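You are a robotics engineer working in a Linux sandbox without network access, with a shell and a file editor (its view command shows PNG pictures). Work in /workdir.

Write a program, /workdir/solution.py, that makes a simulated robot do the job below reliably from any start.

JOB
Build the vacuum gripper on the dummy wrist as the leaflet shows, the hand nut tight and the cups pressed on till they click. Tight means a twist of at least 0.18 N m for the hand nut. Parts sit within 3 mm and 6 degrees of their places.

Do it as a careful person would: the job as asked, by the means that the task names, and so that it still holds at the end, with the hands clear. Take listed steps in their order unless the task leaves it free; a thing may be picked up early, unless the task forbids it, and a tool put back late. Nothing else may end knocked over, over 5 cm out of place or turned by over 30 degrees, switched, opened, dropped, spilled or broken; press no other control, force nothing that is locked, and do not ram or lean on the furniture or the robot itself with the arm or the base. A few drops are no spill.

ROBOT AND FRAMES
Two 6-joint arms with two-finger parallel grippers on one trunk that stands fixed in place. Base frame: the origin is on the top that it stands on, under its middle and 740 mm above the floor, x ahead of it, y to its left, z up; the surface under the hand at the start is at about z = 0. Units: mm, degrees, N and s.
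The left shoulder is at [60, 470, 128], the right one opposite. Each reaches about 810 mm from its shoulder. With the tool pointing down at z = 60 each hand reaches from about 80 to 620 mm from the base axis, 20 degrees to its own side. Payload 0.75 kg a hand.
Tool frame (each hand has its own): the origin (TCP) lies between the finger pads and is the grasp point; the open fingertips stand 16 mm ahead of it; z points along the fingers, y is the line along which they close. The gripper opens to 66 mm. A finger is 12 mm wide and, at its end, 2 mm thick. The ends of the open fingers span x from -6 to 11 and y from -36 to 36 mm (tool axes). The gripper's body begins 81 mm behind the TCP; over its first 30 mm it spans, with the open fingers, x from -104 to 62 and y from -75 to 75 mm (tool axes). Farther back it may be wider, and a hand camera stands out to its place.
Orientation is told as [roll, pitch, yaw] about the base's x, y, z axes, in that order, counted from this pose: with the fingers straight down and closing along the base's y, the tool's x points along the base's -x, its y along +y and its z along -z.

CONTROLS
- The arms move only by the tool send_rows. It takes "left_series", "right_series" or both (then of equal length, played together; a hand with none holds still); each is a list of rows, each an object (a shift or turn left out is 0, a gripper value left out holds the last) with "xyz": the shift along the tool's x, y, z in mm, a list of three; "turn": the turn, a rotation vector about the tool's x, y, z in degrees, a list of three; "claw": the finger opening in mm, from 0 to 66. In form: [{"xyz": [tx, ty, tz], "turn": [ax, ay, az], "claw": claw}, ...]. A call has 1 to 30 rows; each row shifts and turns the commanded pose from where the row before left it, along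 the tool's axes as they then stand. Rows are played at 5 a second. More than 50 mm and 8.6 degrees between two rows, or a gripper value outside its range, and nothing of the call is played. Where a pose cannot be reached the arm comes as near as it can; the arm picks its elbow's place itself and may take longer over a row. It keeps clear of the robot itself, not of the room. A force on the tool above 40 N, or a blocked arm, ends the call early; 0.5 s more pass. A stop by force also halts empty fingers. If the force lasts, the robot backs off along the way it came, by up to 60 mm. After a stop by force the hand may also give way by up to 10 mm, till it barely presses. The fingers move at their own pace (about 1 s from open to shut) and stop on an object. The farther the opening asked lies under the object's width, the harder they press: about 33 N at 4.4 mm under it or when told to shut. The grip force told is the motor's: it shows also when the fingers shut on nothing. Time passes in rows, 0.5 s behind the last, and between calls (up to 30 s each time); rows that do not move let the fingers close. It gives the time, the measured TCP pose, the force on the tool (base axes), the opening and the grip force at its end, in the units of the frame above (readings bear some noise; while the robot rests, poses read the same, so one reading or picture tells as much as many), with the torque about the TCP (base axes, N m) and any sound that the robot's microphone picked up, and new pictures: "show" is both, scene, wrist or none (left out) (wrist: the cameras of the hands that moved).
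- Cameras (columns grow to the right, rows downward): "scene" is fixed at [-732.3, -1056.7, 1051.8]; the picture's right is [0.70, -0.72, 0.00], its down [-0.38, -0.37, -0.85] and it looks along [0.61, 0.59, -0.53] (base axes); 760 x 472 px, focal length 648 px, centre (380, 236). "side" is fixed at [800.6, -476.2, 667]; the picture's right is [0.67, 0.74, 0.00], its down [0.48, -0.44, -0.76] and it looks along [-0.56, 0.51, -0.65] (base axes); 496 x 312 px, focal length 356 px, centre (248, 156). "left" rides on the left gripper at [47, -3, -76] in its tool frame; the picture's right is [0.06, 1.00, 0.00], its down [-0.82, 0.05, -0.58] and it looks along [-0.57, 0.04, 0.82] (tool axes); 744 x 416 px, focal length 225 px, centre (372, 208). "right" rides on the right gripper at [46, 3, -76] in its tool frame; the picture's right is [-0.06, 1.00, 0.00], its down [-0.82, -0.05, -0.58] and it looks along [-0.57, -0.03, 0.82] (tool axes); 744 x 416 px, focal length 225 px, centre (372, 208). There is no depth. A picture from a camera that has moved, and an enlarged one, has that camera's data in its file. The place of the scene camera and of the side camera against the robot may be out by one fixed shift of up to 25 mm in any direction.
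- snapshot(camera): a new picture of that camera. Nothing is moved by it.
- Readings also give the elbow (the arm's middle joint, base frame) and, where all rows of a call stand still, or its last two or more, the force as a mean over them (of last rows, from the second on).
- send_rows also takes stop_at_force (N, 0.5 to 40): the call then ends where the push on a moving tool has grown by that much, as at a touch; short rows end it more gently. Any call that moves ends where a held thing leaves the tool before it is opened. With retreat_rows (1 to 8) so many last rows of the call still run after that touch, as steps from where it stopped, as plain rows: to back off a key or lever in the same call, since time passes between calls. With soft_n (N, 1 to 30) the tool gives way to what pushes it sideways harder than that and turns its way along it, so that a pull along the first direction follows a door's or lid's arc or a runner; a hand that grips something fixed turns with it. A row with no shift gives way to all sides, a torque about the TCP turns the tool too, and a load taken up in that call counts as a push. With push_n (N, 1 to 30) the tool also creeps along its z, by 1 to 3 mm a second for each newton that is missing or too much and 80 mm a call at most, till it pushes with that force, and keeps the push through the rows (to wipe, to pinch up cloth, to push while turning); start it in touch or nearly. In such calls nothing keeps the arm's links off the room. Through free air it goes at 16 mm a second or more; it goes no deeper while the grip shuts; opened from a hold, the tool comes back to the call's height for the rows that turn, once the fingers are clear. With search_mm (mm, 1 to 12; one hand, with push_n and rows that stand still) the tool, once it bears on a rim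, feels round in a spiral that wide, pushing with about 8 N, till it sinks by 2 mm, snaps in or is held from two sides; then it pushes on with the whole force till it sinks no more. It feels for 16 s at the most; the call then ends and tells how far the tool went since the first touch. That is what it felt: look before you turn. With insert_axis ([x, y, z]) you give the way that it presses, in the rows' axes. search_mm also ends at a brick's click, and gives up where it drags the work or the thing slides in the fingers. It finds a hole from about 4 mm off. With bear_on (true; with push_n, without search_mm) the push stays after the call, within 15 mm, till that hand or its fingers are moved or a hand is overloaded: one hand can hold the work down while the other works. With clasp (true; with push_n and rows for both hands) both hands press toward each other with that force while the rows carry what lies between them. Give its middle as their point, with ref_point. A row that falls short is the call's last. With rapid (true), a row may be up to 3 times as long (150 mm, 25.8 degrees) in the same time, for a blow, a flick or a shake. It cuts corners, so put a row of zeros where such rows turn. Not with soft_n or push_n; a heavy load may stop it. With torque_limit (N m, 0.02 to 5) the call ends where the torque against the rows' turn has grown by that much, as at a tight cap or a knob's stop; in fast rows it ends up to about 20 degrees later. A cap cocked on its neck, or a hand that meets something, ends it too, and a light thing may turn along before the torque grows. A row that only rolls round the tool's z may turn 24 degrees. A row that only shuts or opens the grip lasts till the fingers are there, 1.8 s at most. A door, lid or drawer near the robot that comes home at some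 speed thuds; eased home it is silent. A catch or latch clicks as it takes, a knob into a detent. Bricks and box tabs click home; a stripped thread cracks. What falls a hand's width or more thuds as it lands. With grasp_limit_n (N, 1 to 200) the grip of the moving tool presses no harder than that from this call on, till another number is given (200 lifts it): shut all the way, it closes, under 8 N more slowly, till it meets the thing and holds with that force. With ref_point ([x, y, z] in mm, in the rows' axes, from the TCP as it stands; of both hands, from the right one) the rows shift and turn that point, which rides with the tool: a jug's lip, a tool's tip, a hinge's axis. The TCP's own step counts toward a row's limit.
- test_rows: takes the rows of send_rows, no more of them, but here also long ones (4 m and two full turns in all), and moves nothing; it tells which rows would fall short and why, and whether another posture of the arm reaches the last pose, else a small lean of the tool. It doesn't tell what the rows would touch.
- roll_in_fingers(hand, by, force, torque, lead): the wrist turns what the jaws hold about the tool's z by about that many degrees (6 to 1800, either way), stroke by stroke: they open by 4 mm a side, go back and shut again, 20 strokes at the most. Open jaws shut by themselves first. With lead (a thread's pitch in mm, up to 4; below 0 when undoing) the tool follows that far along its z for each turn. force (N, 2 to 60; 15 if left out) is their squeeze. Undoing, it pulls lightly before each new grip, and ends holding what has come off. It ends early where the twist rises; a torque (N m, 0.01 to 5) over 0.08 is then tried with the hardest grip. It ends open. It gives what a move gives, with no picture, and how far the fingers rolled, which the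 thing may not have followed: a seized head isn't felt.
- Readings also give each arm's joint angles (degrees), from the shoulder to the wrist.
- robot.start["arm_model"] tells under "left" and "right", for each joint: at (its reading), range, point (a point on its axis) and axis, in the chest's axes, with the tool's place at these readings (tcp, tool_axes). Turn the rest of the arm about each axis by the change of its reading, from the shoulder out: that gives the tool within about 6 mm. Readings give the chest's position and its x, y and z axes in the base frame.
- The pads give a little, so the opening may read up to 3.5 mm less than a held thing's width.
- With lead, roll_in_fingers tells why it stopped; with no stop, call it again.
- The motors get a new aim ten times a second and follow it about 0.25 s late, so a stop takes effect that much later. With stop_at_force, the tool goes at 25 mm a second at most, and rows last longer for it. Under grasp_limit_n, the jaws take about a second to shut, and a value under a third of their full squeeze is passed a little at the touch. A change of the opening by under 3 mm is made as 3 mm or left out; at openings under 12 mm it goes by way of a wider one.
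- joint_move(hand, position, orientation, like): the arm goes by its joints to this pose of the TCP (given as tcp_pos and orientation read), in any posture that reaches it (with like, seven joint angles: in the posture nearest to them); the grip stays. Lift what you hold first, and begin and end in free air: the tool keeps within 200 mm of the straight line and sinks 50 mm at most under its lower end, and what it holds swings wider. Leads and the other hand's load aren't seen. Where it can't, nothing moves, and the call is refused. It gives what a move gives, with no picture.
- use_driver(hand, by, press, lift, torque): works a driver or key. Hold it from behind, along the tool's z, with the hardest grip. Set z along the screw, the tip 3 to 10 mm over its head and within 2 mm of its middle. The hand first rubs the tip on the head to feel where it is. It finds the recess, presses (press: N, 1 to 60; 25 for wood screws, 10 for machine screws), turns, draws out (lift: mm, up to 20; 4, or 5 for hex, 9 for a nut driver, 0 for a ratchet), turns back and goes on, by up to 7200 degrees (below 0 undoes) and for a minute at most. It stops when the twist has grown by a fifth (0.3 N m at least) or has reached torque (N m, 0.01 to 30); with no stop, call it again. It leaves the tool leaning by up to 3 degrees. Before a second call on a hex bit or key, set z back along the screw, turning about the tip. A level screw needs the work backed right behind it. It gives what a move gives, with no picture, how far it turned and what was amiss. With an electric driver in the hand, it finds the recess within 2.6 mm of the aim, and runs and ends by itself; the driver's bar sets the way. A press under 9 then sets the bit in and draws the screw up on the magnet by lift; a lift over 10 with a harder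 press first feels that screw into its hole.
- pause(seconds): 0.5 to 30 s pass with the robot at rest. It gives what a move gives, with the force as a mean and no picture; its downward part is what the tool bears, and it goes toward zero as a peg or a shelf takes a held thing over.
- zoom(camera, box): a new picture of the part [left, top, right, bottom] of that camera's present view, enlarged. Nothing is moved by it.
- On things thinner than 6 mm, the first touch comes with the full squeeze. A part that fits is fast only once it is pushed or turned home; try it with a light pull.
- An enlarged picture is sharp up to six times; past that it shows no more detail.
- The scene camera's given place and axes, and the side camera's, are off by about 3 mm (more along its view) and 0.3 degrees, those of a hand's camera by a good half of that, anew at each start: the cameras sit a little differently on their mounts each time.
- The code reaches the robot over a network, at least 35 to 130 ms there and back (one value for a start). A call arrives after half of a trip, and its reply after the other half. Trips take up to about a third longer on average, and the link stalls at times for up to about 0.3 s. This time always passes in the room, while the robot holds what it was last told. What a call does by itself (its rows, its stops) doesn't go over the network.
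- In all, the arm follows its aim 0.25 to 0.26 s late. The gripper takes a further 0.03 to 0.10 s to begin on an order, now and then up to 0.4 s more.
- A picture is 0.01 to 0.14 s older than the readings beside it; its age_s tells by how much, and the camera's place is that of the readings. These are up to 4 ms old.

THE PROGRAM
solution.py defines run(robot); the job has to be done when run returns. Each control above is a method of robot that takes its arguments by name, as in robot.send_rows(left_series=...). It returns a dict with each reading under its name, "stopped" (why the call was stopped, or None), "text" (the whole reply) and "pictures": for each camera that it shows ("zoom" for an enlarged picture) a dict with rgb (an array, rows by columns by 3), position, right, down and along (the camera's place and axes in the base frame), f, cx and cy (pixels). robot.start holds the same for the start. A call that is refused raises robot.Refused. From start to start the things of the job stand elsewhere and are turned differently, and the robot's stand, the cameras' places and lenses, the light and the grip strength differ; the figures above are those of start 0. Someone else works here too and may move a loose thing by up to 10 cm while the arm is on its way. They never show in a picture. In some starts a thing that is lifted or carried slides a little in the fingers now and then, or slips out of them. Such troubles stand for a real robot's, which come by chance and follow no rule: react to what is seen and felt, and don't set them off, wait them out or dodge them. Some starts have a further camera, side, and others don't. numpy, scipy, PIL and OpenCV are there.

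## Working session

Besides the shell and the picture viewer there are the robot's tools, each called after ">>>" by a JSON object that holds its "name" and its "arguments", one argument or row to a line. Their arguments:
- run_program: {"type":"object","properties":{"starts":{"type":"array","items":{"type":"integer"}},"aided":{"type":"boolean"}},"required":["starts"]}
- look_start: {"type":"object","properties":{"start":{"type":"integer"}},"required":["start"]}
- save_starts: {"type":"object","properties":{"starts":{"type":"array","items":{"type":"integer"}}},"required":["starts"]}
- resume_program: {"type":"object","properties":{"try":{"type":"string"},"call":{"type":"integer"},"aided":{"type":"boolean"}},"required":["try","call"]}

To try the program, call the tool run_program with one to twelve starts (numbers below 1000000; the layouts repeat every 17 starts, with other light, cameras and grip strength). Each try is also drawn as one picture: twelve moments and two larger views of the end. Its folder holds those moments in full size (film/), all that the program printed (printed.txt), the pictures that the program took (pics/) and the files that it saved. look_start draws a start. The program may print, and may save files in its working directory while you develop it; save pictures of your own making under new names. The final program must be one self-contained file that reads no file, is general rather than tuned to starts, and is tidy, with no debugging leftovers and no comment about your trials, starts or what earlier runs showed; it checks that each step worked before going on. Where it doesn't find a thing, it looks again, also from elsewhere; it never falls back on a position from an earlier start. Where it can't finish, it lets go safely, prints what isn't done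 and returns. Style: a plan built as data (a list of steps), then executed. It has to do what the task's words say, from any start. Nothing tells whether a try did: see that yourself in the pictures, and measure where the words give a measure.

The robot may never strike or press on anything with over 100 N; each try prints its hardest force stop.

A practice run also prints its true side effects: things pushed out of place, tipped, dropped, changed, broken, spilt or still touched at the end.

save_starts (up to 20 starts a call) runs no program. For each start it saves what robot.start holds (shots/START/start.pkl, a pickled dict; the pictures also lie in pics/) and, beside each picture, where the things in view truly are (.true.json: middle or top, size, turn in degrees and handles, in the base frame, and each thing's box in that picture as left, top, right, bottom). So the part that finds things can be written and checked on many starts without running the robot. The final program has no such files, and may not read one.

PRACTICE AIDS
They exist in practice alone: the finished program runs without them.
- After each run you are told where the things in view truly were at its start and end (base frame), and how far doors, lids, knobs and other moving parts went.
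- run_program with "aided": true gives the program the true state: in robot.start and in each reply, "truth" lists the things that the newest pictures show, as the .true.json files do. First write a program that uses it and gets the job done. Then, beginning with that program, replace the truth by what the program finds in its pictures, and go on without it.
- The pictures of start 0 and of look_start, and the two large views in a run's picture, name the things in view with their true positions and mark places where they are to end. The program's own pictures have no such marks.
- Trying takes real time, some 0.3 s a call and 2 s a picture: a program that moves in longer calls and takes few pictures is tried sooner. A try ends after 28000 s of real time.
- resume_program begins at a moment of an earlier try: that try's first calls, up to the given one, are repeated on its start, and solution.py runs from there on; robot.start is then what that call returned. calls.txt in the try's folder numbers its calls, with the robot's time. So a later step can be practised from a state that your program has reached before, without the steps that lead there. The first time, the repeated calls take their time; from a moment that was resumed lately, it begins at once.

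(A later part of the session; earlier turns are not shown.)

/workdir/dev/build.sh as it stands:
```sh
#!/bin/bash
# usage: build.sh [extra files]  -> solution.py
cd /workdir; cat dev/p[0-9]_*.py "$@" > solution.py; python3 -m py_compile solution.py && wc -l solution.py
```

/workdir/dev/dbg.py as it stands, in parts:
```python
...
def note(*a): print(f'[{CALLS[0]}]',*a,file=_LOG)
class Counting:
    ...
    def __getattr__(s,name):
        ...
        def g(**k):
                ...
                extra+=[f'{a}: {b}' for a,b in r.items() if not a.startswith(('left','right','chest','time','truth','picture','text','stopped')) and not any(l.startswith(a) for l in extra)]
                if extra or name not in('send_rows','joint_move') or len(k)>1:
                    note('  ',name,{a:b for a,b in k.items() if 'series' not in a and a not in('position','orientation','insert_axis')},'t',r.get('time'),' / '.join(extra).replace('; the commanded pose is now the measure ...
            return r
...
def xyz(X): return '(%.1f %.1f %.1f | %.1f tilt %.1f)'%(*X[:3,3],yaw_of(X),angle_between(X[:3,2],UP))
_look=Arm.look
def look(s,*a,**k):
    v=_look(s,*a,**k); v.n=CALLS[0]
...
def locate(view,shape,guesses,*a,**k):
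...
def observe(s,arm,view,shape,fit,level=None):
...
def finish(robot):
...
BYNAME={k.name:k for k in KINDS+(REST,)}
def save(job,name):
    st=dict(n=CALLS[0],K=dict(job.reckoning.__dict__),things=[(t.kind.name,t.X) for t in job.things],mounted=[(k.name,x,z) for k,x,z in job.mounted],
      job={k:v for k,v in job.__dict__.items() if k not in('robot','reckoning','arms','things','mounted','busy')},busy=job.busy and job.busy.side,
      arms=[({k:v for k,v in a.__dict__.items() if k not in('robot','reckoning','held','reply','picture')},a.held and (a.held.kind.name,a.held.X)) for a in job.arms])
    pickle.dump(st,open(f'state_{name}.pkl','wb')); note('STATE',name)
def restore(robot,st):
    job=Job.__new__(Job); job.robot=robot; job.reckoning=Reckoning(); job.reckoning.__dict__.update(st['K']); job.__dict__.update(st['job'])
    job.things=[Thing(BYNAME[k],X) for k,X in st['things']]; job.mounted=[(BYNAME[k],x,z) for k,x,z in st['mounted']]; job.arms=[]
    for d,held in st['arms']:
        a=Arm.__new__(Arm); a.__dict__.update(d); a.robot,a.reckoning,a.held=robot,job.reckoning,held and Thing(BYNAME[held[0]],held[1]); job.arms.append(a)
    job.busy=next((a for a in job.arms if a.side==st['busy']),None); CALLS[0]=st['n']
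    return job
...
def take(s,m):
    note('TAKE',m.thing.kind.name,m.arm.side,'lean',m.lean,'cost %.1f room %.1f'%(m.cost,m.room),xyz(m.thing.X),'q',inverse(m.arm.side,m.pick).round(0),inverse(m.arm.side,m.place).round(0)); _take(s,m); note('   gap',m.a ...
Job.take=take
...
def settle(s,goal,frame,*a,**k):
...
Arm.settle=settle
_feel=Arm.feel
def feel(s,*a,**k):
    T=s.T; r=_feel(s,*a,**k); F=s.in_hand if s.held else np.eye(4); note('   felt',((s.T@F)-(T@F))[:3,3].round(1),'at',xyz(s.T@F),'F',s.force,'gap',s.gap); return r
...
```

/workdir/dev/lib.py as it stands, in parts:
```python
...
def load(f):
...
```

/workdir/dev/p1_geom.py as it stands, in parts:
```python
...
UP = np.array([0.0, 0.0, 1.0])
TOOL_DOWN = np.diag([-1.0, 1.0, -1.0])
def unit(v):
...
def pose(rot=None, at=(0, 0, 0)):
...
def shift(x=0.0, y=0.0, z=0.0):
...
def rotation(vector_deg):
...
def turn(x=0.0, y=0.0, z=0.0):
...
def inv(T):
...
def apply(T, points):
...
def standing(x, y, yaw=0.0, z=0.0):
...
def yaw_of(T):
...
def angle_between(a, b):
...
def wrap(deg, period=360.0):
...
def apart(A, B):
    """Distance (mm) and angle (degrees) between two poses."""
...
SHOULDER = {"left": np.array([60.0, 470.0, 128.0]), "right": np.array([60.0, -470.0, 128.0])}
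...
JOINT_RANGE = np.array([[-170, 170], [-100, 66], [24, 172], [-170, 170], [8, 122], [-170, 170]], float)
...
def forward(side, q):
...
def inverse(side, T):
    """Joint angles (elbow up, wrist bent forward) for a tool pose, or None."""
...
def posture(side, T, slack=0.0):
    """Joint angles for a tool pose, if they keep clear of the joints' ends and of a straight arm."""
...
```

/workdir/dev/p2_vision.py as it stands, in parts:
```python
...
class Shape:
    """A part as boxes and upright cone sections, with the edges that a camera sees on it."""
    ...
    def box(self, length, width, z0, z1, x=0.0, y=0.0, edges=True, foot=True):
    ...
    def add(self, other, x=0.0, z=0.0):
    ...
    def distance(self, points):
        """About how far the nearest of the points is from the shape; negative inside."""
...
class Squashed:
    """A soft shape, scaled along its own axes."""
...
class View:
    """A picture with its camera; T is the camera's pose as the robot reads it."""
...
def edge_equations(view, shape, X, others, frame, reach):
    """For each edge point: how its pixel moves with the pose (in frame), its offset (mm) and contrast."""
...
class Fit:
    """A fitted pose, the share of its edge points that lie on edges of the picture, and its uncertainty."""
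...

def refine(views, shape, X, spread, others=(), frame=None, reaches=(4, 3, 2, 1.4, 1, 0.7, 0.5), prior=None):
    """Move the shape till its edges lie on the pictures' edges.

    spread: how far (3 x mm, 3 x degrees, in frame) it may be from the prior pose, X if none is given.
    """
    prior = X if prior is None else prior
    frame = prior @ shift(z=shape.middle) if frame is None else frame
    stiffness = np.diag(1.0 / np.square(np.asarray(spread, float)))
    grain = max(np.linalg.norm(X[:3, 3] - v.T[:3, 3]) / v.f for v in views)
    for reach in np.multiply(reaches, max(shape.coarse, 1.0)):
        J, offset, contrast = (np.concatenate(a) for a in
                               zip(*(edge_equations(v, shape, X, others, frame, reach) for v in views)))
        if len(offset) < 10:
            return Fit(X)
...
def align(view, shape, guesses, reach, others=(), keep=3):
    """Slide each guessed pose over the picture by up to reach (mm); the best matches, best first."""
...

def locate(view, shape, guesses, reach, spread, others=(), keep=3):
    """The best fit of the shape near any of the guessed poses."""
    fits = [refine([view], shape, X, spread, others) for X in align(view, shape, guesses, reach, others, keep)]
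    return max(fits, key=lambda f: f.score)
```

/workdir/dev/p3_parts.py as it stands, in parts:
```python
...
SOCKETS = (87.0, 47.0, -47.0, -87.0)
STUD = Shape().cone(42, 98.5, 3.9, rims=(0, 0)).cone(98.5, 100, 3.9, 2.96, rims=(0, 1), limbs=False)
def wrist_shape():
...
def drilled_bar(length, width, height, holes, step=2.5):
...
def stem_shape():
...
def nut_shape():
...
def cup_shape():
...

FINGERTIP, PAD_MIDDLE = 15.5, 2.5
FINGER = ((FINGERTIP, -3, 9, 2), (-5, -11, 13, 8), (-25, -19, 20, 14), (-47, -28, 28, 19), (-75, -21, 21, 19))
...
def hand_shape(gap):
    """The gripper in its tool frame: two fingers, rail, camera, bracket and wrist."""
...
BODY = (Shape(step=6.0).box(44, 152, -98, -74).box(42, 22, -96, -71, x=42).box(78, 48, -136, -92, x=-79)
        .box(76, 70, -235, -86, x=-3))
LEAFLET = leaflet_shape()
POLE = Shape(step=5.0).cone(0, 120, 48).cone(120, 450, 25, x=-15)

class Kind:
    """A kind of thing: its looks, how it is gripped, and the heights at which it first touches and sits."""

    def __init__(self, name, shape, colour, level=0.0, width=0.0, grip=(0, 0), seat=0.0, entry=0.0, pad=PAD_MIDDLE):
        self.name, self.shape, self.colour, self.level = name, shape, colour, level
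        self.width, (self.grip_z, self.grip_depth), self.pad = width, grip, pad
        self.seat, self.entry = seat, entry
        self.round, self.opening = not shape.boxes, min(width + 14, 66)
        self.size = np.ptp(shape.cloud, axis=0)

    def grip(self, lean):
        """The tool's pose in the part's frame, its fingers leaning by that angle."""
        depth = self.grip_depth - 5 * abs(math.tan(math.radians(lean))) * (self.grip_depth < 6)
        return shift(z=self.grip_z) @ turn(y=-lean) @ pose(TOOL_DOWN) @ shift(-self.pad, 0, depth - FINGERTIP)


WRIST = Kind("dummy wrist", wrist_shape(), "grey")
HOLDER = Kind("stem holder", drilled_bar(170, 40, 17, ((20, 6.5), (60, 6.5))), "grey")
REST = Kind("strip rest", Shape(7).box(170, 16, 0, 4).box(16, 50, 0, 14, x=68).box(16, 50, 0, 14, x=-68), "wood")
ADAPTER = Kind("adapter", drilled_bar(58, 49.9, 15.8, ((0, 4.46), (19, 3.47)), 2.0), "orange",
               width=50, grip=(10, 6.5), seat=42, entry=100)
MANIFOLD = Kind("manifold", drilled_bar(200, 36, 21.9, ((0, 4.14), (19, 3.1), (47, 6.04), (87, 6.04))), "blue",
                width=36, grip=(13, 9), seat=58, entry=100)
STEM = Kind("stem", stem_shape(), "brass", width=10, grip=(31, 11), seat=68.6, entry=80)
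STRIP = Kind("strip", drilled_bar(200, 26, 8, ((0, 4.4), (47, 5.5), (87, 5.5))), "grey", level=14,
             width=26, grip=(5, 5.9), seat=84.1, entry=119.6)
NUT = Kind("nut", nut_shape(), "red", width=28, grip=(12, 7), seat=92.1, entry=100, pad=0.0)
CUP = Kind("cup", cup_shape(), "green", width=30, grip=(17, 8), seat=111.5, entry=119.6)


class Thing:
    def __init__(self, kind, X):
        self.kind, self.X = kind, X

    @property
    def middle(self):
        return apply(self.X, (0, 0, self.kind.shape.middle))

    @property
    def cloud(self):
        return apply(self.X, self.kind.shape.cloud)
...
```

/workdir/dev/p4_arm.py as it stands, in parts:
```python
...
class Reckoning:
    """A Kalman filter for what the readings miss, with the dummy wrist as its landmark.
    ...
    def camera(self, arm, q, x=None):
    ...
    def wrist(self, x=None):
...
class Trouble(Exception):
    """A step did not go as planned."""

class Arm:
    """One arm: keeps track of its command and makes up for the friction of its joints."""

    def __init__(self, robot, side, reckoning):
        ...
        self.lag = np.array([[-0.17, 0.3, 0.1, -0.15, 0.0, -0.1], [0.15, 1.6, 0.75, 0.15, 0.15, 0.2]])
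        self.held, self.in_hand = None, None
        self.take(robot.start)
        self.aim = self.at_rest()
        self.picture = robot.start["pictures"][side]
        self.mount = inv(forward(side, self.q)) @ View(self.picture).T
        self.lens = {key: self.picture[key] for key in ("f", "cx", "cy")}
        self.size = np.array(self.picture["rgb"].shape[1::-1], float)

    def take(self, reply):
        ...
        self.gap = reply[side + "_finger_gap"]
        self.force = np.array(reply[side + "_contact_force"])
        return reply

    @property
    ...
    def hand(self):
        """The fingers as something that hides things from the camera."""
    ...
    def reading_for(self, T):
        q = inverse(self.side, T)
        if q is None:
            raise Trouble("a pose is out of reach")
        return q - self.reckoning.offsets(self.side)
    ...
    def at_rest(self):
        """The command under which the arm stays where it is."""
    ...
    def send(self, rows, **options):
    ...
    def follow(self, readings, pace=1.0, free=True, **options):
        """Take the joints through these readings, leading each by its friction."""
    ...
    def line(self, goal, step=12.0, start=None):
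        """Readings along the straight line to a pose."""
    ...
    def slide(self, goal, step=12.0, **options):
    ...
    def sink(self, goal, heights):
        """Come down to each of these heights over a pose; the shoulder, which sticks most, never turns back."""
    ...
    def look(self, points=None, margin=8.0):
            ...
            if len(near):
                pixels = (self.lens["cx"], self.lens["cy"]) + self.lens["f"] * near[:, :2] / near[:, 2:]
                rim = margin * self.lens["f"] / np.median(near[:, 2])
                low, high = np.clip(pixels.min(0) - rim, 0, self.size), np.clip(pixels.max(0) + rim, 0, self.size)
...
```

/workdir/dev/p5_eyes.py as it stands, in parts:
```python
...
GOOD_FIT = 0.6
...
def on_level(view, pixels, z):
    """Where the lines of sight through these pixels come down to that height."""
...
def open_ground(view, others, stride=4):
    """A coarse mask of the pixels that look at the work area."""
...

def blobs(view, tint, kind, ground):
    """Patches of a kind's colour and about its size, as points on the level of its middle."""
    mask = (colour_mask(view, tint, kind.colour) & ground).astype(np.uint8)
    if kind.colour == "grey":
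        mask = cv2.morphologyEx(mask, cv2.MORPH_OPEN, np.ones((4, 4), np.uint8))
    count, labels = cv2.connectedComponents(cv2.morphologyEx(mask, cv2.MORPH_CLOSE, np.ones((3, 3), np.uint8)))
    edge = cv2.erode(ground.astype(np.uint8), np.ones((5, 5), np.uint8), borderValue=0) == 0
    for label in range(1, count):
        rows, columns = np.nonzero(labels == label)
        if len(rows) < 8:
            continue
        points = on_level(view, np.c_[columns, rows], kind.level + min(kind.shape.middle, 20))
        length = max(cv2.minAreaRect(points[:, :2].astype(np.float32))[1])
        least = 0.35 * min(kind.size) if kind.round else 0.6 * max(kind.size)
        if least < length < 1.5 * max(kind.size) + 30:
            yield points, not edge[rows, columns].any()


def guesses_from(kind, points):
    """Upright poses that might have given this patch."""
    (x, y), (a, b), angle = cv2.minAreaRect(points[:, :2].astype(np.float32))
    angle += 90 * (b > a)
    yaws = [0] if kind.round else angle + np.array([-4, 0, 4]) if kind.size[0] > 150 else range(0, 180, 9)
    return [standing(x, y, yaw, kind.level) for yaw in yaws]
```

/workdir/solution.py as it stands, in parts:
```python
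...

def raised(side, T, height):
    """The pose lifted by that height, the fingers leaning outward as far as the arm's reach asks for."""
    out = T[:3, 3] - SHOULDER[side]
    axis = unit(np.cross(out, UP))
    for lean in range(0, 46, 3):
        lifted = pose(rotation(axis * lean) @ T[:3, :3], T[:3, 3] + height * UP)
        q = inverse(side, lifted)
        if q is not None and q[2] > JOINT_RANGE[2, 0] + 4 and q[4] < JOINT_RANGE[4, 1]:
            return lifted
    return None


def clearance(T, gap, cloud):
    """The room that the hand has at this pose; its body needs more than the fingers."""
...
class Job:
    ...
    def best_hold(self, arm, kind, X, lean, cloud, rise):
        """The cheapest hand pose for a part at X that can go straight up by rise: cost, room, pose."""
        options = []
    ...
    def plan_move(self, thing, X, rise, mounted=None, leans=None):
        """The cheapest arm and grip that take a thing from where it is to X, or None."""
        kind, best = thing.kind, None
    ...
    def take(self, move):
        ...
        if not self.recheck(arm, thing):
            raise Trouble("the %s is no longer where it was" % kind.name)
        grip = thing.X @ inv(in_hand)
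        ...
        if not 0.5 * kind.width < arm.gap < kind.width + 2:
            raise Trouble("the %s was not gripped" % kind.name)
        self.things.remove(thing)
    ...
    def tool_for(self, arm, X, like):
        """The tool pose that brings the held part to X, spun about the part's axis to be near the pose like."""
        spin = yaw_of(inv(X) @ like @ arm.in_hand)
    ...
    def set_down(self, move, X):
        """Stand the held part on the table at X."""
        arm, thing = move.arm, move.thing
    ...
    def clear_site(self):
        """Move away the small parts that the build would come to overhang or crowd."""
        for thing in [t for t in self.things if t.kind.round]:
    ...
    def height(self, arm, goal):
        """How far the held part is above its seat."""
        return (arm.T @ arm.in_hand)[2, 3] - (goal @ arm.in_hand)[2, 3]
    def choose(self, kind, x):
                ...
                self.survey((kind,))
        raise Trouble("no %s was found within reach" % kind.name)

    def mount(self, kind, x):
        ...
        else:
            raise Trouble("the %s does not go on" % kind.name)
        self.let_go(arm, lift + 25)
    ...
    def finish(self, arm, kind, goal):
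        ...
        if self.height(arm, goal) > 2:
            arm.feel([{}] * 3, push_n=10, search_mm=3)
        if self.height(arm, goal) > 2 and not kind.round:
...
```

```bash
cd /workdir; W=200 dev/lg 024_start0 '.' 120 | grep -v "grasp_limit\|^right_\|^chest\|^left_\|felt"; grep -i "sound\|click" runs/024_start0/log.txt | cut -c1-700 | head -5
```

```text
[305] TAKE cup left lean 0 cost 0.1 room 14.5 (427.2 72.4 -0.0 | -0.3 tilt 0.6) q [-48. 45. 59. 1. 76. -2.] [-56. 16. 87. 0. 78. 5.]
[308] fit cup score 0.86 n 100 (426.8 69.9 -0.1 | -0.1 tilt 0.3) moved [-0.4 -2.5 -0.1 -0.8 0.5 0.2]
[311] settled in 0 off [-0.21 -1.18 0.69 -0.24 0.08 -0.01] F [-0.1 -1.1 1.8] gap 44.2
[313] gap 17.4
[315] fit cup score 0.65 n 65 (303.3 114.3 137.4 | -60.7 tilt 9.1) moved [ 2.3 -1.8 1.9 -0.7 -9.4 0. ]
[315] fit cup score 0.77 n 67 (302.4 116.0 136.8 | -60.6 tilt 1.3) moved [ 0.3 -1.7 1.4 -1.1 -1.3 0.1]
[316] fit build score 0.79 n 292 (301.3 30.1 -1.5 | 89.3 tilt 1.2) moved [ 1.1 0.2 -1.5 0.2 -1.2 0.1]
[321] settled in 2 off [-0.62 0.25 8.8 0.44 0.19 0.35] F [-1.4 2.2 0.6] gap 26.3
[321] STATE cup_over87
[322] {'push_n': 3} t 499.0 
[322] push 3 h 4.7 xy [-0.1 0.2] F [0.2 0.4 3.3] gap 26.3 33.8 t 499.0
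[323] {'push_n': 6} t 501.9 
[323] push 6 h -0.7 xy [-0.8 0.9] F [-1.7 3.6 3.9] gap 26.3 33.1 t 501.9
[324] {'push_n': 10} t 504.9 
[324] push 10 h -1.8 xy [-0.7 0.7] F [-3.9 4.1 11.9] gap 26.3 32.7 t 504.9
[325] {'push_n': 15} t 507.8 heard: snap
[325] push 15 h -2.6 xy [-0.8 1.1] F [-4. 5.2 16.6] gap 26.3 32.8 t 507.8
[326] {'push_n': 20} t 510.8 
[326] push 20 h -2.7 xy [-0.7 1. ] F [-5.8 7.1 21.8] gap 26.3 33.3 t 510.8
[327] fit cup score 0.63 n 69 (304.1 113.9 109.5 | -60.8 tilt 8.7) moved [ 2.1 -0.2 1. 0.2 -8.3 -0.3]
[327] fit cup score 0.83 n 75 (302.6 116.5 109.7 | -59.6 tilt 1.8) moved [-0.9 -0.2 1.2 -0.7 2. 0.9]
[327] seen h -3.0 xy [0.2 0.9] F [-5.8 7.1 21.8] gap 26.3 33.3 t 510.8
[332] fit cup score 0.85 n 96 (302.8 116.8 109.7 | 89.4 tilt 0.5) moved [ 1. 0. -1.8 -0.5 0. 0.1]
[333] TAKE cup right lean 20 cost 1.2 room 23.7 (430.0 -138.8 -0.7 | -0.1 tilt 0.1) q [41. 24. 99. 2. 37. -5.] [ 65. 37. 54. 3. 69. -10.]
[337] fit cup score 0.88 n 121 (429.3 -140.3 0.3 | -0.9 tilt 0.3) moved [-0.8 -1.5 0.9 -0.2 -0.1 -0.8]
[340] settled in 0 off [ 0.07 1.16 0.05 -0.08 0.04 0.05] F [0.5 0.3 1.1] gap 44.5
[342] gap 20.2
[344] fit cup score 0.72 n 103 (302.4 76.2 135.6 | 76.1 tilt 1.7) moved [ 0.5 1.2 2.6 1.6 -0.3 1.7]
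[344] fit cup score 0.79 n 94 (302.7 76.3 135.4 | 75.0 tilt 0.3) moved [ 0.7 0.9 2.4 0.2 -0.3 0.7]
[345] fit build score 0.91 n 450 (302.5 30.7 -1.0 | 89.4 tilt 1.1) moved [ 1.8 -0.8 -1. -0.5 -1. 0.2]
[348] settled in 0 off [ 0.11 0.74 13.65 0. -0.04 -0.01] F [-0.1 0.4 2.1] gap 26.3
[348] STATE cup_over47
[349] {'push_n': 3} t 544.9 
[349] push 3 h -0.9 xy [-0.1 2.1] F [-0.7 -1.8 5.3] gap 26.3 15.1 t 544.9
[350] {'push_n': 6} t 548.0 
[350] push 6 h -0.8 xy [0.1 2.2] F [0.8 1.4 8.2] gap 26.3 14.9 t 548.0
[351] {'push_n': 10} t 551.0 
[351] push 10 h -1.9 xy [0.4 2.9] F [ 0.8 1. 11.9] gap 26.3 14.5 t 551.0
[352] {'push_n': 15} t 553.9 
[352] push 15 h -6.7 xy [0.6 6.3] F [ 0.9 1.9 15.3] gap 24.6 12.2 t 553.9
[353] {'push_n': 20} t 556.9 
[353] push 20 h -25.2 xy [1.5 7. ] F [-0.6 -3.9 20.6] gap 20.2 11.8 t 556.9
[354] fit cup score 0.60 n 98 (304.8 82.7 91.0 | 74.1 tilt 6.2) moved [ 1.5 -0.4 4.1 -1. -3.4 -0.3]
[354] fit cup score 0.63 n 97 (300.8 83.8 91.3 | 76.9 tilt 6.7) moved [ 1.5 3.6 4.4 2.3 -3.8 2.6]
[354] seen h -25.0 xy [2.2 6. ] F [-0.6 -3.9 20.6] gap 20.2 11.8 t 556.9
[359] fit cup score 0.89 n 146 (302.0 75.9 111.8 | 89.2 tilt 0.2) moved [0.4 0. 0.3 0.2 0.1 0. ]
[360] TAKE cup right lean 0 cost 0.1 room 70.9 (135.1 -189.5 -1.1 | 0.0 tilt 0.8) q [ 74. 2. 130. 1. 48. -1.] [62. 33. 59. 0. 88. 3.]
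[363] fit cup score 0.87 n 101 (136.1 -191.4 -0.2 | -0.2 tilt 0.3) moved [ 1. -1.9 0.9 -0.4 -0.7 -0.2]
[366] settled in 0 off [-0.94 0.25 0.14 -0.02 -0.01 0.11] F [0.6 0.3 1.7] gap 44.2
[368] gap 17.4
[370] fit cup score 0.81 n 73 (299.9 -18.0 139.5 | 60.3 tilt 1.2) moved [0.2 1.5 1.3 1.2 0.1 1.1]
[370] fit cup score 0.82 n 67 (300.4 -17.6 138.5 | 60.6 tilt 1.0) moved [ 0.8 1.2 0.3 0.9 -0.3 1.4]
[371] fit build score 0.71 n 465 (303.4 28.6 1.8 | 89.4 tilt 0.8) moved [ 0. -2.1 1.8 -0.8 0.2 0.2]
[374] settled in 0 off [-0.51 0.65 11.12 0.03 -0. 0.1 ] F [0.7 0.7 2.3] gap 26.3
[374] STATE cup_over-47
[375] {'push_n': 3} t 588.8 
[375] push 3 h -3.0 xy [-0.1 1.2] F [ 1.4 0.9 13.5] gap 26.3 33.3 t 588.8
[376] {'push_n': 6} t 591.8 
[376] push 6 h -2.9 xy [-0.1 1.2] F [-0.4 -2.9 7.9] gap 26.3 33.3 t 591.8
[377] {'push_n': 10} t 594.7 
[377] push 10 h -2.9 xy [0. 1.3] F [ 1. -0.9 10.7] gap 26.3 33.0 t 594.7
[378] {'push_n': 15} t 597.7 
[378] push 15 h -3.2 xy [0.3 1.6] F [-0.9 -1.8 16. ] gap 26.3 33.0 t 597.7
[379] {'push_n': 20} t 600.6 heard: snap
[379] push 20 h -4.4 xy [0.5 1.6] F [-3. -5.8 21.4] gap 26.3 32.7 t 600.6
[380] fit cup score 0.75 n 82 (300.3 -18.5 110.5 | 59.3 tilt 1.5) moved [-1.7 0.2 2.3 -0.3 2.9 0. ]
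[380] fit cup score 0.84 n 77 (300.8 -17.9 109.5 | 59.3 tilt 1.0) moved [-1. 0.1 1.4 -0.2 2.3 0. ]
[380] seen h -3.8 xy [0.9 1.2] F [-3. -5.8 21.4] gap 26.3 32.7 t 600.6
[385] fit cup score 0.87 n 104 (300.6 -18.2 109.2 | 89.9 tilt 0.6) moved [ 0.2 0.2 -2.3 0.5 0.3 0.6]
```

```bash
cd /workdir; python3 - <<'EOF'
p='dev/p2_vision.py'; s=open(p).read()
s=s.replace("""def refine(views, shape, X, spread, others=(), frame=None, reaches=(4, 3, 2, 1.4, 1, 0.7, 0.5), prior=None):
    \"\"\"Move the shape till its edges lie on the pictures' edges.

    spread: how far (3 x mm, 3 x degrees, in frame) it may be from the prior pose, X if none is given.
    \"\"\"
    prior = X if prior is None else prior
    frame = prior @ shift(z=shape.middle) if frame is None else frame
    stiffness = np.diag(1.0 / np.square(np.asarray(spread, float)))
    grain = max(np.linalg.norm(X[:3, 3] - v.T[:3, 3]) / v.f for v in views)
    for reach in np.multiply(reaches, max(shape.coarse, 1.0)):
        J, offset, contrast = (np.concatenate(a) for a in
                               zip(*(edge_equations(v, shape, X, others, frame, reach) for v in views)))
""","""def refine(view, shape, X, spread, others=(), level=False, reaches=(4, 3, 2, 1.4, 1, 0.7, 0.5)):
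    \"\"\"Move the shape till its edges lie on the picture's edges.

    spread: how far it may be from X (3 x mm, 3 x degrees), along its own axes or, with level, the base's.
    \"\"\"
    prior, frame = X, X @ shift(z=shape.middle)
    if level:
        frame = shift(*frame[:3, 3])
    stiffness = np.diag(1.0 / np.square(np.asarray(spread, float)))
    grain = np.linalg.norm(X[:3, 3] - view.T[:3, 3]) / view.f
    for reach in np.multiply(reaches, max(shape.coarse, 1.0)):
        J, offset, contrast = edge_equations(view, shape, X, others, frame, reach)
""")
s=s.replace("def locate(view, shape, guesses, reach, spread, others=(), keep=3):","def locate(view, shape, guesses, reach, spread, others=(), keep=3, level=False):")
s=s.replace("fits = [refine([view], shape, X, spread, others) for X in align(view, shape, guesses, reach, others, keep)]","fits = [refine(view, shape, X, spread, others, level) for X in align(view, shape, guesses, reach, others, keep)]")
open(p,'w').write(s)

p='dev/p3_parts.py'; s=open(p).read()
old=s[s.index("class Kind:"):]
new='''class Kind:
    """A kind of thing: its looks, its ways of resting, its grip, and the heights of its first touch and its seat."""

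    def __init__(self, name, shape, colour, levels=(0.0,), tilts=(), width=0.0, grip=(0, 0), pad=2.5, seat=0.0, entry=0.0):
        self.name, self.shape, self.colour = name, shape, colour
        self.width, (self.grip_z, self.grip_depth), self.pad = width, grip, pad
        self.seat, self.lift = seat, entry - seat
        self.round, self.opening = not shape.boxes, min(width + 14, 66)
        self.size = np.ptp(shape.cloud, axis=0)
        self.rests = [shift(z=level) for level in levels]
        for tilt in tilts:
            T = turn(y=tilt) @ shift(z=-shape.middle)
            self.rests.append(shift(z=-apply(T, shape.cloud)[:, 2].min()) @ T)

    def grip(self, lean, depth):
        """The tool's pose in the part's frame: leaning by that angle, its tips that far past the gripped spot."""
        return shift(z=self.grip_z) @ turn(y=-lean) @ pose(TOOL_DOWN) @ shift(-self.pad, 0, depth - FINGERTIP)

    def deepest(self, X, slant):
        """How far past the gripped spot fingers of that slant may go without coming under the part at X."""
        height = apply(X, (0, 0, self.grip_z))[2] - apply(X, self.shape.cloud)[:, 2].min()
        return min(self.grip_depth, (height - 0.8 - 6 * math.sin(math.radians(slant))) / math.cos(math.radians(slant)))


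WRIST = Kind("dummy wrist", wrist_shape(), "grey")
HOLDER = Kind("stem holder", drilled_bar(170, 40, 17, ((20, 6.5), (60, 6.5))), "grey")
REST = Kind("strip rest", Shape(7).box(170, 16, 0, 4).box(16, 50, 0, 14, x=68).box(16, 50, 0, 14, x=-68), "wood")
ADAPTER = Kind("adapter", drilled_bar(58, 49.9, 15.8, ((0, 4.46), (19, 3.47)), 2.0), "orange",
               width=50, grip=(10, 6.5), seat=42, entry=100)
MANIFOLD = Kind("manifold", drilled_bar(200, 36, 21.9, ((0, 4.14), (19, 3.1), (47, 6.04), (87, 6.04))), "blue",
                width=36, grip=(13, 9), seat=58, entry=100)
STEM = Kind("stem", stem_shape(), "brass", tilts=(99,), width=10, grip=(31, 11), seat=68.6, entry=80)
STRIP = Kind("clamp strip", drilled_bar(200, 26, 8, ((0, 4.4), (47, 5.5), (87, 5.5))), "grey", levels=(14, 0),
             width=26, grip=(5, 5), seat=84.1, entry=119.6)
NUT = Kind("hand nut", nut_shape(), "red", tilts=(90, 180), width=28, grip=(12, 7), pad=0.0, seat=92, entry=100)
CUP = Kind("cup", cup_shape(), "green", tilts=(82, 180), width=30, grip=(17, 8), seat=109.6, entry=118.6)
KINDS = (ADAPTER, MANIFOLD, STEM, STRIP, NUT, CUP, HOLDER)


def tilt_of(X):
    return angle_between(X[:3, 2], UP)


def lies(X):
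    return 30 < tilt_of(X) < 150


class Thing:
    def __init__(self, kind, X):
        self.kind, self.X = kind, X

    @property
    def middle(self):
        return apply(self.X, (0, 0, self.kind.shape.middle))

    @property
    def cloud(self):
        return apply(self.X, self.kind.shape.cloud)

    @property
    def upright(self):
        return tilt_of(self.X) < 30
'''
s=s.replace(old,new).replace("FINGERTIP, PAD_MIDDLE = 15.5, 2.5","FINGERTIP = 15.5")
open(p,'w').write(s)

p='dev/p5_eyes.py'; s=open(p).read()
old=s[s.index("def blobs("):]
new='''def blobs(view, tint, kind, ground):
    """Patches of a kind's colour and about its size: their pixels, and whether they are seen whole."""
    mask = (colour_mask(view, tint, kind.colour) & ground).astype(np.uint8)
    if kind.colour == "grey":
        mask = cv2.morphologyEx(mask, cv2.MORPH_OPEN, np.ones((4, 4), np.uint8))
    count, labels = cv2.connectedComponents(cv2.morphologyEx(mask, cv2.MORPH_CLOSE, np.ones((3, 3), np.uint8)))
    edge = cv2.erode(ground.astype(np.uint8), np.ones((5, 5), np.uint8), borderValue=0) == 0
    for label in range(1, count):
        rows, columns = np.nonzero(labels == label)
        if len(rows) < 8:
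            continue
        pixels = np.c_[columns, rows]
        length = max(cv2.minAreaRect(on_level(view, pixels, 15)[:, :2].astype(np.float32))[1])
        least = 0.35 * min(kind.size) if kind.round else 0.6 * max(kind.size)
        if least < length < 1.5 * max(kind.size) + 30:
            yield pixels, not edge[rows, columns].any()


def guesses_from(view, pixels, kind, rest):
    """Poses in that way of resting which might have given this patch."""
    points = on_level(view, pixels, min(Thing(kind, rest).middle[2], 20))
    (x, y), (a, b), angle = cv2.minAreaRect(points[:, :2].astype(np.float32))
    if kind.round:
        yaws = range(0, 360, 15) if lies(rest) else [0]
    else:
        yaws = angle + 90 * (b > a) + np.array([-4, 0, 4]) if kind.size[0] > 150 else range(0, 180, 9)
    return [standing(x, y, yaw) @ rest for yaw in yaws]
'''
s=s.replace(old,new)
open(p,'w').write(s)

p='dev/p4_arm.py'; s=open(p).read()
s=s.replace("""        self.held, self.in_hand = None, None
""","""        self.held, self.in_hand, self.heard = None, None, ""
""")
s=s.replace("""        self.picture = robot.start["pictures"][side]
        self.mount = inv(forward(side, self.q)) @ View(self.picture).T
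        self.lens = {key: self.picture[key] for key in ("f", "cx", "cy")}
        self.size = np.array(self.picture["rgb"].shape[1::-1], float)
""","""        view = View(robot.start["pictures"][side])
        self.mount = inv(forward(side, self.q)) @ view.T
        self.focal, self.centre, self.size = view.f, view.centre, np.array([view.w, view.h], float)
""")
s=s.replace("""pixels = (self.lens["cx"], self.lens["cy"]) + self.lens["f"] * near[:, :2] / near[:, 2:]""","pixels = self.centre + self.focal * near[:, :2] / near[:, 2:]").replace("""margin * self.lens["f"] /""","margin * self.focal /")
s=s.replace("""        self.force = np.array(reply[side + "_contact_force"])
""","""        self.force = np.array(reply[side + "_contact_force"])
        self.heard += "".join(line for line in reply.get("text", "").splitlines() if line.startswith("heard"))
""")
old=s[s.index("    def feel("):s.index("    def look(")]
new='''    def rise(self, height):
        """Straight up, out of whatever the hand or its load is touching."""
        clear = shift(z=min(height, 12)) @ self.T
        top = raised(self.side, self.T, height)
        self.follow(self.line(clear, 4.0) + (self.line(top, 8.0, clear) if top is not None else []), free=False)

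    def press(self, force, rows, **options):
        """A call in which the tool presses straight down; afterwards it rests where it has got to."""
        self.send(rows, push_n=force, insert_axis=(self.T[:3, :3].T @ -UP).tolist(), **options)
        self.rest()

    def rest(self):
        """Give the arm a known command under which it stays where it is."""
        self.aim = self.at_rest()
        T = forward(self.side, self.aim)
        angles = Rotation.from_matrix(T[:3, :3] @ TOOL_DOWN).as_euler("xyz", degrees=True)
        self.take(self.robot.joint_move(hand=self.side, position=T[:3, 3].tolist(), orientation=angles.tolist(),
                                        like=list(self.reply[self.side + "_joint angles"])))

    def roll(self, to, step=24.0, **options):
        """Turn the last joint to that angle; whether it was stopped on the way."""
        by = to - self.aim[5]
        n = max(1, math.ceil(abs(by) / step))
        self.aim = np.r_[self.aim[:5], to]
        stopped = self.send([{"turn": [0, 0, by / n]}] * n, **options)["stopped"]
        if stopped:
            self.rest()
        return bool(stopped)

    def twisting(self):
        """The torque with which the hand turns clockwise, as seen from behind it."""
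        return -float(np.dot(self.reply[self.side + "_ft_torque"], self.T[:3, 2]))

    def claw(self, gap):
        self.send([{"claw": float(gap)}])

'''
s=s.replace(old,new)
s=s.replace("""                self.aim = self.at_rest()
                raise Trouble("the move was stopped: " + str(self.reply["stopped"]))""","""                why = self.reply["stopped"]
                self.rest()
                raise Trouble("the move was stopped: %s" % why)""")
s=s.replace("""class Arm:
""",'''def raised(side, T, height):
    """The pose lifted by that height, the fingers leaning outward as far as the arm's reach asks for; or None."""
    axis = unit(np.cross(T[:3, 3] - SHOULDER[side], UP))
    for lean in range(0, 46, 3):
        lifted = pose(rotation(axis * lean) @ T[:3, :3], T[:3, 3] + height * UP)
        q = inverse(side, lifted)
        if q is not None and q[2] > JOINT_RANGE[2, 0] + 4 and q[4] < JOINT_RANGE[4, 1]:
            return lifted
    return None


class Arm:
''',1)
s=s.replace("""        q = inverse(self.side, T)
        if q is None:
            raise Trouble""","""        q = None if T is None else inverse(self.side, T)
        if q is None:
            raise Trouble""")
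open(p,'w').write(s)
EOF
cat > dev/p6_job.py <<'EOF'


# ---------------------------------------------------------------- the bench: what stands where, and getting about

CARRY_HEIGHT = 190.0
SURVEY = ((230, -24), (250, -8), (270, 9), (290, 26))


def hand_at(x, y, z, yaw=0.0, lean=0.0):
    return standing(x, y, yaw, z) @ turn(y=-lean) @ pose(TOOL_DOWN)


def clearance(T, gap, cloud):
    """The room that the hand has at this pose; its body needs more than the fingers."""
    near = apply(inv(T), cloud[np.abs(cloud - T[:3, 3] + 90 * T[:3, 2]).max(1) < 175])
    body = min(BODY.distance(near), apply(T, BODY.cloud)[:, 2].min())
    return min(hand_shape(round(gap)).distance(near), body - 5)


def climb(side, T, step=18.0):
    """Poses from T straight up to the carrying height."""
    height = max(CARRY_HEIGHT - T[2, 3], 0)
    poses = [raised(side, T, h) for h in np.linspace(0, height, math.ceil(height / step) + 1)[1:]]
    return [T] + [P for P in poses if P is not None]


def assembled(mounted):
    """The dummy wrist with these parts on it, as one shape."""
    shape = Shape(25, 2.0).add(WRIST.shape)
    for kind, x in mounted:
        shape.add(kind.shape, x, kind.seat)
    return shape


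class Bench:
    def __init__(self, robot):
        self.robot, self.reckoning = robot, Reckoning()
        self.arms = [Arm(robot, side, self.reckoning) for side in ("left", "right")]
        self.things, self.mounted, self.wrist_found, self.leaflet = [], [], False, None
        self.tint, self.busy = {}, None

    def seat(self, kind, x):
        return self.reckoning.wrist() @ shift(x, 0, kind.seat)

    def build(self, mounted=None):
        return assembled(self.mounted if mounted is None else mounted), self.reckoning.wrist()

    def landmark(self):
        """The part of the build that the next part has to fit, and what else may hide it."""
        top = [(kind, x) for kind, x in self.mounted if kind is not ADAPTER]
        shape = Shape(80, 1.5).add(STUD) if top else Shape(40, 1.5).add(WRIST.shape)
        for kind, x in top:
            shape.add(kind.shape, x, kind.seat)
        return shape, [(kind.shape, self.seat(kind, x)) for kind, x in self.mounted if not top]

    def scenery(self):
        return [(POLE, np.eye(4))] + ([(LEAFLET, self.leaflet)] if self.leaflet is not None else [])

    def obstacles(self, but=None, mounted=None):
        shapes = self.scenery() + [self.build(mounted)] + [(t.kind.shape, t.X) for t in self.things if t is not but]
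        return np.vstack([apply(X, shape.cloud) for shape, X in shapes])

    def screens(self, arm, but=None):
        """What may hide a loose thing from this arm's camera."""
        return [arm.hand(), self.build()] + [(t.kind.shape, t.X) for t in self.things if t is not but and t.kind.round]

    def use(self, arm):
        """Make room for this arm."""
        if self.busy not in (None, arm):
            self.park(self.busy)
        self.busy = arm

    def park(self, arm):
        y = SHOULDER[arm.side][1]
        self.travel(arm, hand_at(270, 0.85 * y, 280, -0.04 * y))

    def travel(self, arm, goal):
        """Up, across by the joints (round the tall things if need be) and down."""
        arm.reading_for(goal)
        if np.linalg.norm((goal - arm.T)[:2, 3]) < 25 and apart(goal, arm.T)[1] < 15:
            return arm.slide(goal, 18.0)
        up = [arm.reading_for(T) for T in climb(arm.side, arm.T)]
        down = [arm.reading_for(T) for T in climb(arm.side, goal)[::-1]]
        tall = np.vstack([apply(X, shape.cloud) for shape, X in self.scenery()])
        offsets, best = self.reckoning.offsets(arm.side), None
        for pull in (0, 15, 30, 45):
            via = (up[-1] + down[0]) / 2 + pull * np.array([0, -1, 0.8, 0, 0.2, 0])
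            across = [a + (b - a) * s for a, b in ((up[-1], via), (via, down[0])) for s in np.linspace(0, 1, 7)[1:]]
            room = min(self.room(arm, forward(arm.side, q + offsets), tall) for q in across[1:-2])
            if best is None or room > best[0]:
                best = room, via
            if room > 25:
                break
        arm.follow(up[1:] + [best[1]] + down, pace=0.9)

    def room(self, arm, T, cloud):
        room = clearance(T, arm.gap, cloud)
        if arm.held is not None:
            room = min(room, arm.held.kind.shape.distance(apply(inv(T @ arm.in_hand), cloud)))
        return room

    def hover(self, arm, at, back, z, yaw=0.0, lean=0.0):
        """Hold the hand over a spot, drawn back toward its shoulder; whether the arm can."""
        out = unit((at - SHOULDER[arm.side]) * (1, 1, 0))
        heading = math.degrees(math.atan2(out[1], out[0]))
        T = raised(arm.side, hand_at(*(at - back * out)[:2], z, heading + yaw, lean), 0)
        tall = np.vstack([apply(X, shape.cloud) for shape, X in self.scenery()])
        if T is None or posture(arm.side, T) is None or clearance(T, 66, tall) < 15:
            return False
        self.travel(arm, T)
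        return True

    # ------------------------------------------------------------ looking

    def find_wrist(self, arm):
        """Find the dummy wrist from above, with a camera whose pose is still rough."""
        for x, lean in ((250, -2), (230, -18), (280, 14), (200, -30)):
            self.travel(arm, hand_at(x, math.copysign(150, SHOULDER[arm.side][1]), 300, 0, lean))
            view = arm.look()
            self.tint.setdefault(arm.side, table_tint(view, [arm.hand()]))
            found = []
            for pixels, _ in blobs(view, self.tint[arm.side], WRIST, open_ground(view, [arm.hand()])):
                guesses = [X for z in (-15, 10) for X in guesses_from(view, pixels, WRIST, shift(z=z))]
                found.append(locate(view, WRIST.shape, guesses, 25, (30, 30, 30, 6, 6, 8), [arm.hand()]))
            for rough in sorted(found, key=lambda f: -f.score)[:2]:
                close = arm.look(apply(rough.X, WRIST.shape.cloud), 15)
                fit = locate(close, WRIST.shape, [rough.X], 8, (20, 20, 30, 6, 6, 6), [arm.hand()])
                if fit.score < GOOD_FIT:
                    continue
                towards = self.reckoning.x[32] if self.wrist_found else 90
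                fit.X = fit.X @ turn(z=180 * (abs(wrap(yaw_of(fit.X) - towards)) > 90))
                if not self.wrist_found:
                    self.reckoning.x[30:] = fit.X[0, 3], fit.X[1, 3], yaw_of(fit.X)
                if self.reckoning.observe(arm, close, WRIST.shape, fit):
                    self.wrist_found = True
                    return
        raise Trouble("the dummy wrist was not found")

    def sight_build(self, arm, view, reach=6.0, wide=1.0):
        """Fit the build in this picture and correct the reckoning by it; its pose, or None."""
        (shape, others), X = self.landmark(), self.reckoning.wrist()
        others += [arm.hand()] + ([(arm.held.kind.shape, arm.T @ arm.in_hand)] if arm.held else [])
        fit = locate(view, shape, [X], reach, wide * np.array([4, 4, 3, 1, 1, 1]), others)
        if fit.score > GOOD_FIT and self.reckoning.observe(arm, view, shape, fit):
            return fit.X
        return None

    def calibrate(self):
        """Show each hand's camera the dummy wrist from several postures."""
        for arm in sorted(self.arms, key=lambda a: -abs(a.T[1, 3])):
            self.park(arm)
            arm.rest()
        for arm in self.arms:
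            self.use(arm)
            self.find_wrist(arm)
            seen = 0
            for stance in ((60, 220, 0, 10), (30, 190, 70, 0), (30, 190, -70, 0), (90, 150, 0, 35), (0, 170, 0, 0)):
                if self.hover(arm, self.reckoning.wrist()[:3, 3], *stance):
                    view = arm.look(apply(self.reckoning.wrist(), WRIST.shape.cloud), 20)
                    seen += self.sight_build(arm, view, 25, 3) is not None
            if seen < 2:
                raise Trouble("the dummy wrist was not seen well enough")

    def find_leaflet(self):
        guesses = [standing(x, y, yaw) for y in range(-350, 351, 70) for x in range(380, 621, 40)
                   for yaw in range(-24, 25, 8)]
        guesses.sort(key=lambda X: abs(X[1, 3]))
        for arm, y, lean in itertools.product(self.arms[::-1], (70, 200), (44, 34)):
            self.use(arm)
            self.travel(arm, hand_at(220, math.copysign(y, SHOULDER[arm.side][1]), 320, 0, lean))
            fit = locate(arm.look(), LEAFLET, guesses, 45, (40, 40, 6, 1, 1, 6), [arm.hand()], keep=6)
            if fit.score > 0.5:
                self.leaflet = standing(fit.X[0, 3], fit.X[1, 3], yaw_of(fit.X))
                return

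    def known(self, colour, at):
        return any(t.kind.colour == colour and np.linalg.norm((t.middle - at)[:2]) < 18 + t.kind.size[0] / 4
                   for t in self.things)

    def identify(self, arm, view, pixels, kind, reach):
        """Fit a thing to a patch of a picture, in an enlarged one, in each way that it can rest."""
        best, close = Fit(None), None
        for rest in kind.rests:
            guesses = guesses_from(view, pixels, kind, rest)
            close = close or arm.look(apply(guesses[0], kind.shape.cloud), reach + 5)
            fit = locate(close, kind.shape, guesses, reach, (reach, reach, 5, 1.5, 1.5, 6), self.screens(arm), level=True)
            fit.score -= 0.04 * max(abs(fit.X[2, 3] - rest[2, 3]) - 4, 0)
            best = max(best, fit, key=lambda f: f.score)
        return best

    def scan(self, arm, kinds):
        """Add the things of these kinds that this arm's camera sees from where it is."""
        view = arm.look()
        ground = open_ground(view, [arm.hand(), self.build()] + self.scenery())
        for kind in kinds:
            for pixels, whole in blobs(view, self.tint[arm.side], kind, ground):
                points = on_level(view, pixels, 15)
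                if self.known(kind.colour, (points.min(0) + points.max(0)) / 2):
                    continue
                fit = self.identify(arm, view, pixels, kind, 20 if whole else 45)
                if fit.score > (GOOD_FIT if whole else 0.75) and not self.known(kind.colour, Thing(kind, fit.X).middle):
                    self.things.append(Thing(kind, fit.X))
                    if kind is STRIP and fit.X[2, 3] > 7 and not any(t.kind is REST for t in self.things):
                        self.things.append(Thing(REST, fit.X @ inv(STRIP.rests[0])))

    def survey(self, kinds=KINDS):
        for arm in sorted(self.arms, key=lambda a: a is not self.busy):
            self.use(arm)
            for x, lean in SURVEY:
                self.travel(arm, hand_at(x, math.copysign(200, SHOULDER[arm.side][1]), 300, 0, lean))
                self.scan(arm, kinds)

    def look_round(self, arm, kind, at):
        """Look for a thing that is not where it was, from above that spot."""
        count = len(self.things)
        for stance in ((40, 250, 0, 10), (40, 230, 90, 10), (40, 230, -90, 10)):
            if len(self.things) == count and self.hover(arm, at, *stance):
                self.scan(arm, (kind,))

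    def recheck(self, arm, thing):
        """Look closely at a thing under the hand and correct its place; whether it is still there."""
        kind, others = thing.kind, self.screens(arm, thing)
        view = arm.look(thing.cloud, 14)
        about = shift(*thing.middle)
        guesses = [about @ turn(z=a) @ inv(about) @ thing.X for a in (0, -3, 3)[:1 if kind.round else 3]]
        fit = locate(view, kind.shape, guesses, 14, (14, 14, 5, 1.5, 1.5, 6), others, level=True)
        if fit.score < GOOD_FIT:
            return False
        level = min(kind.rests, key=lambda rest: abs(rest[2, 3] - fit.X[2, 3]) + tilt_of(rest))[2, 3]
        free = refine(view, kind.shape, fit.X, (5, 5, 10, 4, 4, 4), others, reaches=(0.7, 0.5))
        thing.X = fit.X
        if (free.score > GOOD_FIT and tilt_of(free.X) < 3 and abs(free.X[2, 3] - level) < 4
                and self.reckoning.observe(arm, view, kind.shape, free, level)):
            middle = apply(free.X, (0, 0, kind.shape.middle))
            thing.X = standing(*middle[:2], yaw_of(free.X), middle[2] - kind.shape.middle)
        return True

    def sight_held(self, arm):
        """Look how the part sits in the fingers."""
        kind, in_hand = arm.held.kind, arm.in_hand
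        if kind.round:
            in_hand = in_hand @ turn(z=math.degrees(math.atan2(in_hand[1, 1], in_hand[1, 0])) - 90)
        shapes = [kind.shape]
        if kind is CUP:
            shapes = [Squashed(kind.shape, (1, min((arm.gap + give) / kind.width, 1), 1)) for give in (2, 3.5, 5)]
        spot = shift(z=kind.grip_z)
        for reach, turns, enough in ((6, (0,), 0.72), (16, range(-30, 31, 6), GOOD_FIT)):
            view = arm.look(apply(arm.T @ in_hand, kind.shape.cloud), reach + 1)
            guesses = [arm.T @ in_hand @ spot @ turn(y=a) @ inv(spot) for a in turns]
            fit = max((locate(view, shape, guesses, reach, (3, 2, 3, 1.5, 4, 1.5), [arm.hand()]) for shape in shapes),
                      key=lambda f: f.score)
            if fit.score > enough:
                arm.in_hand = inv(arm.T) @ fit.X
                return
        raise Trouble("the %s was not seen in the hand" % kind.name)

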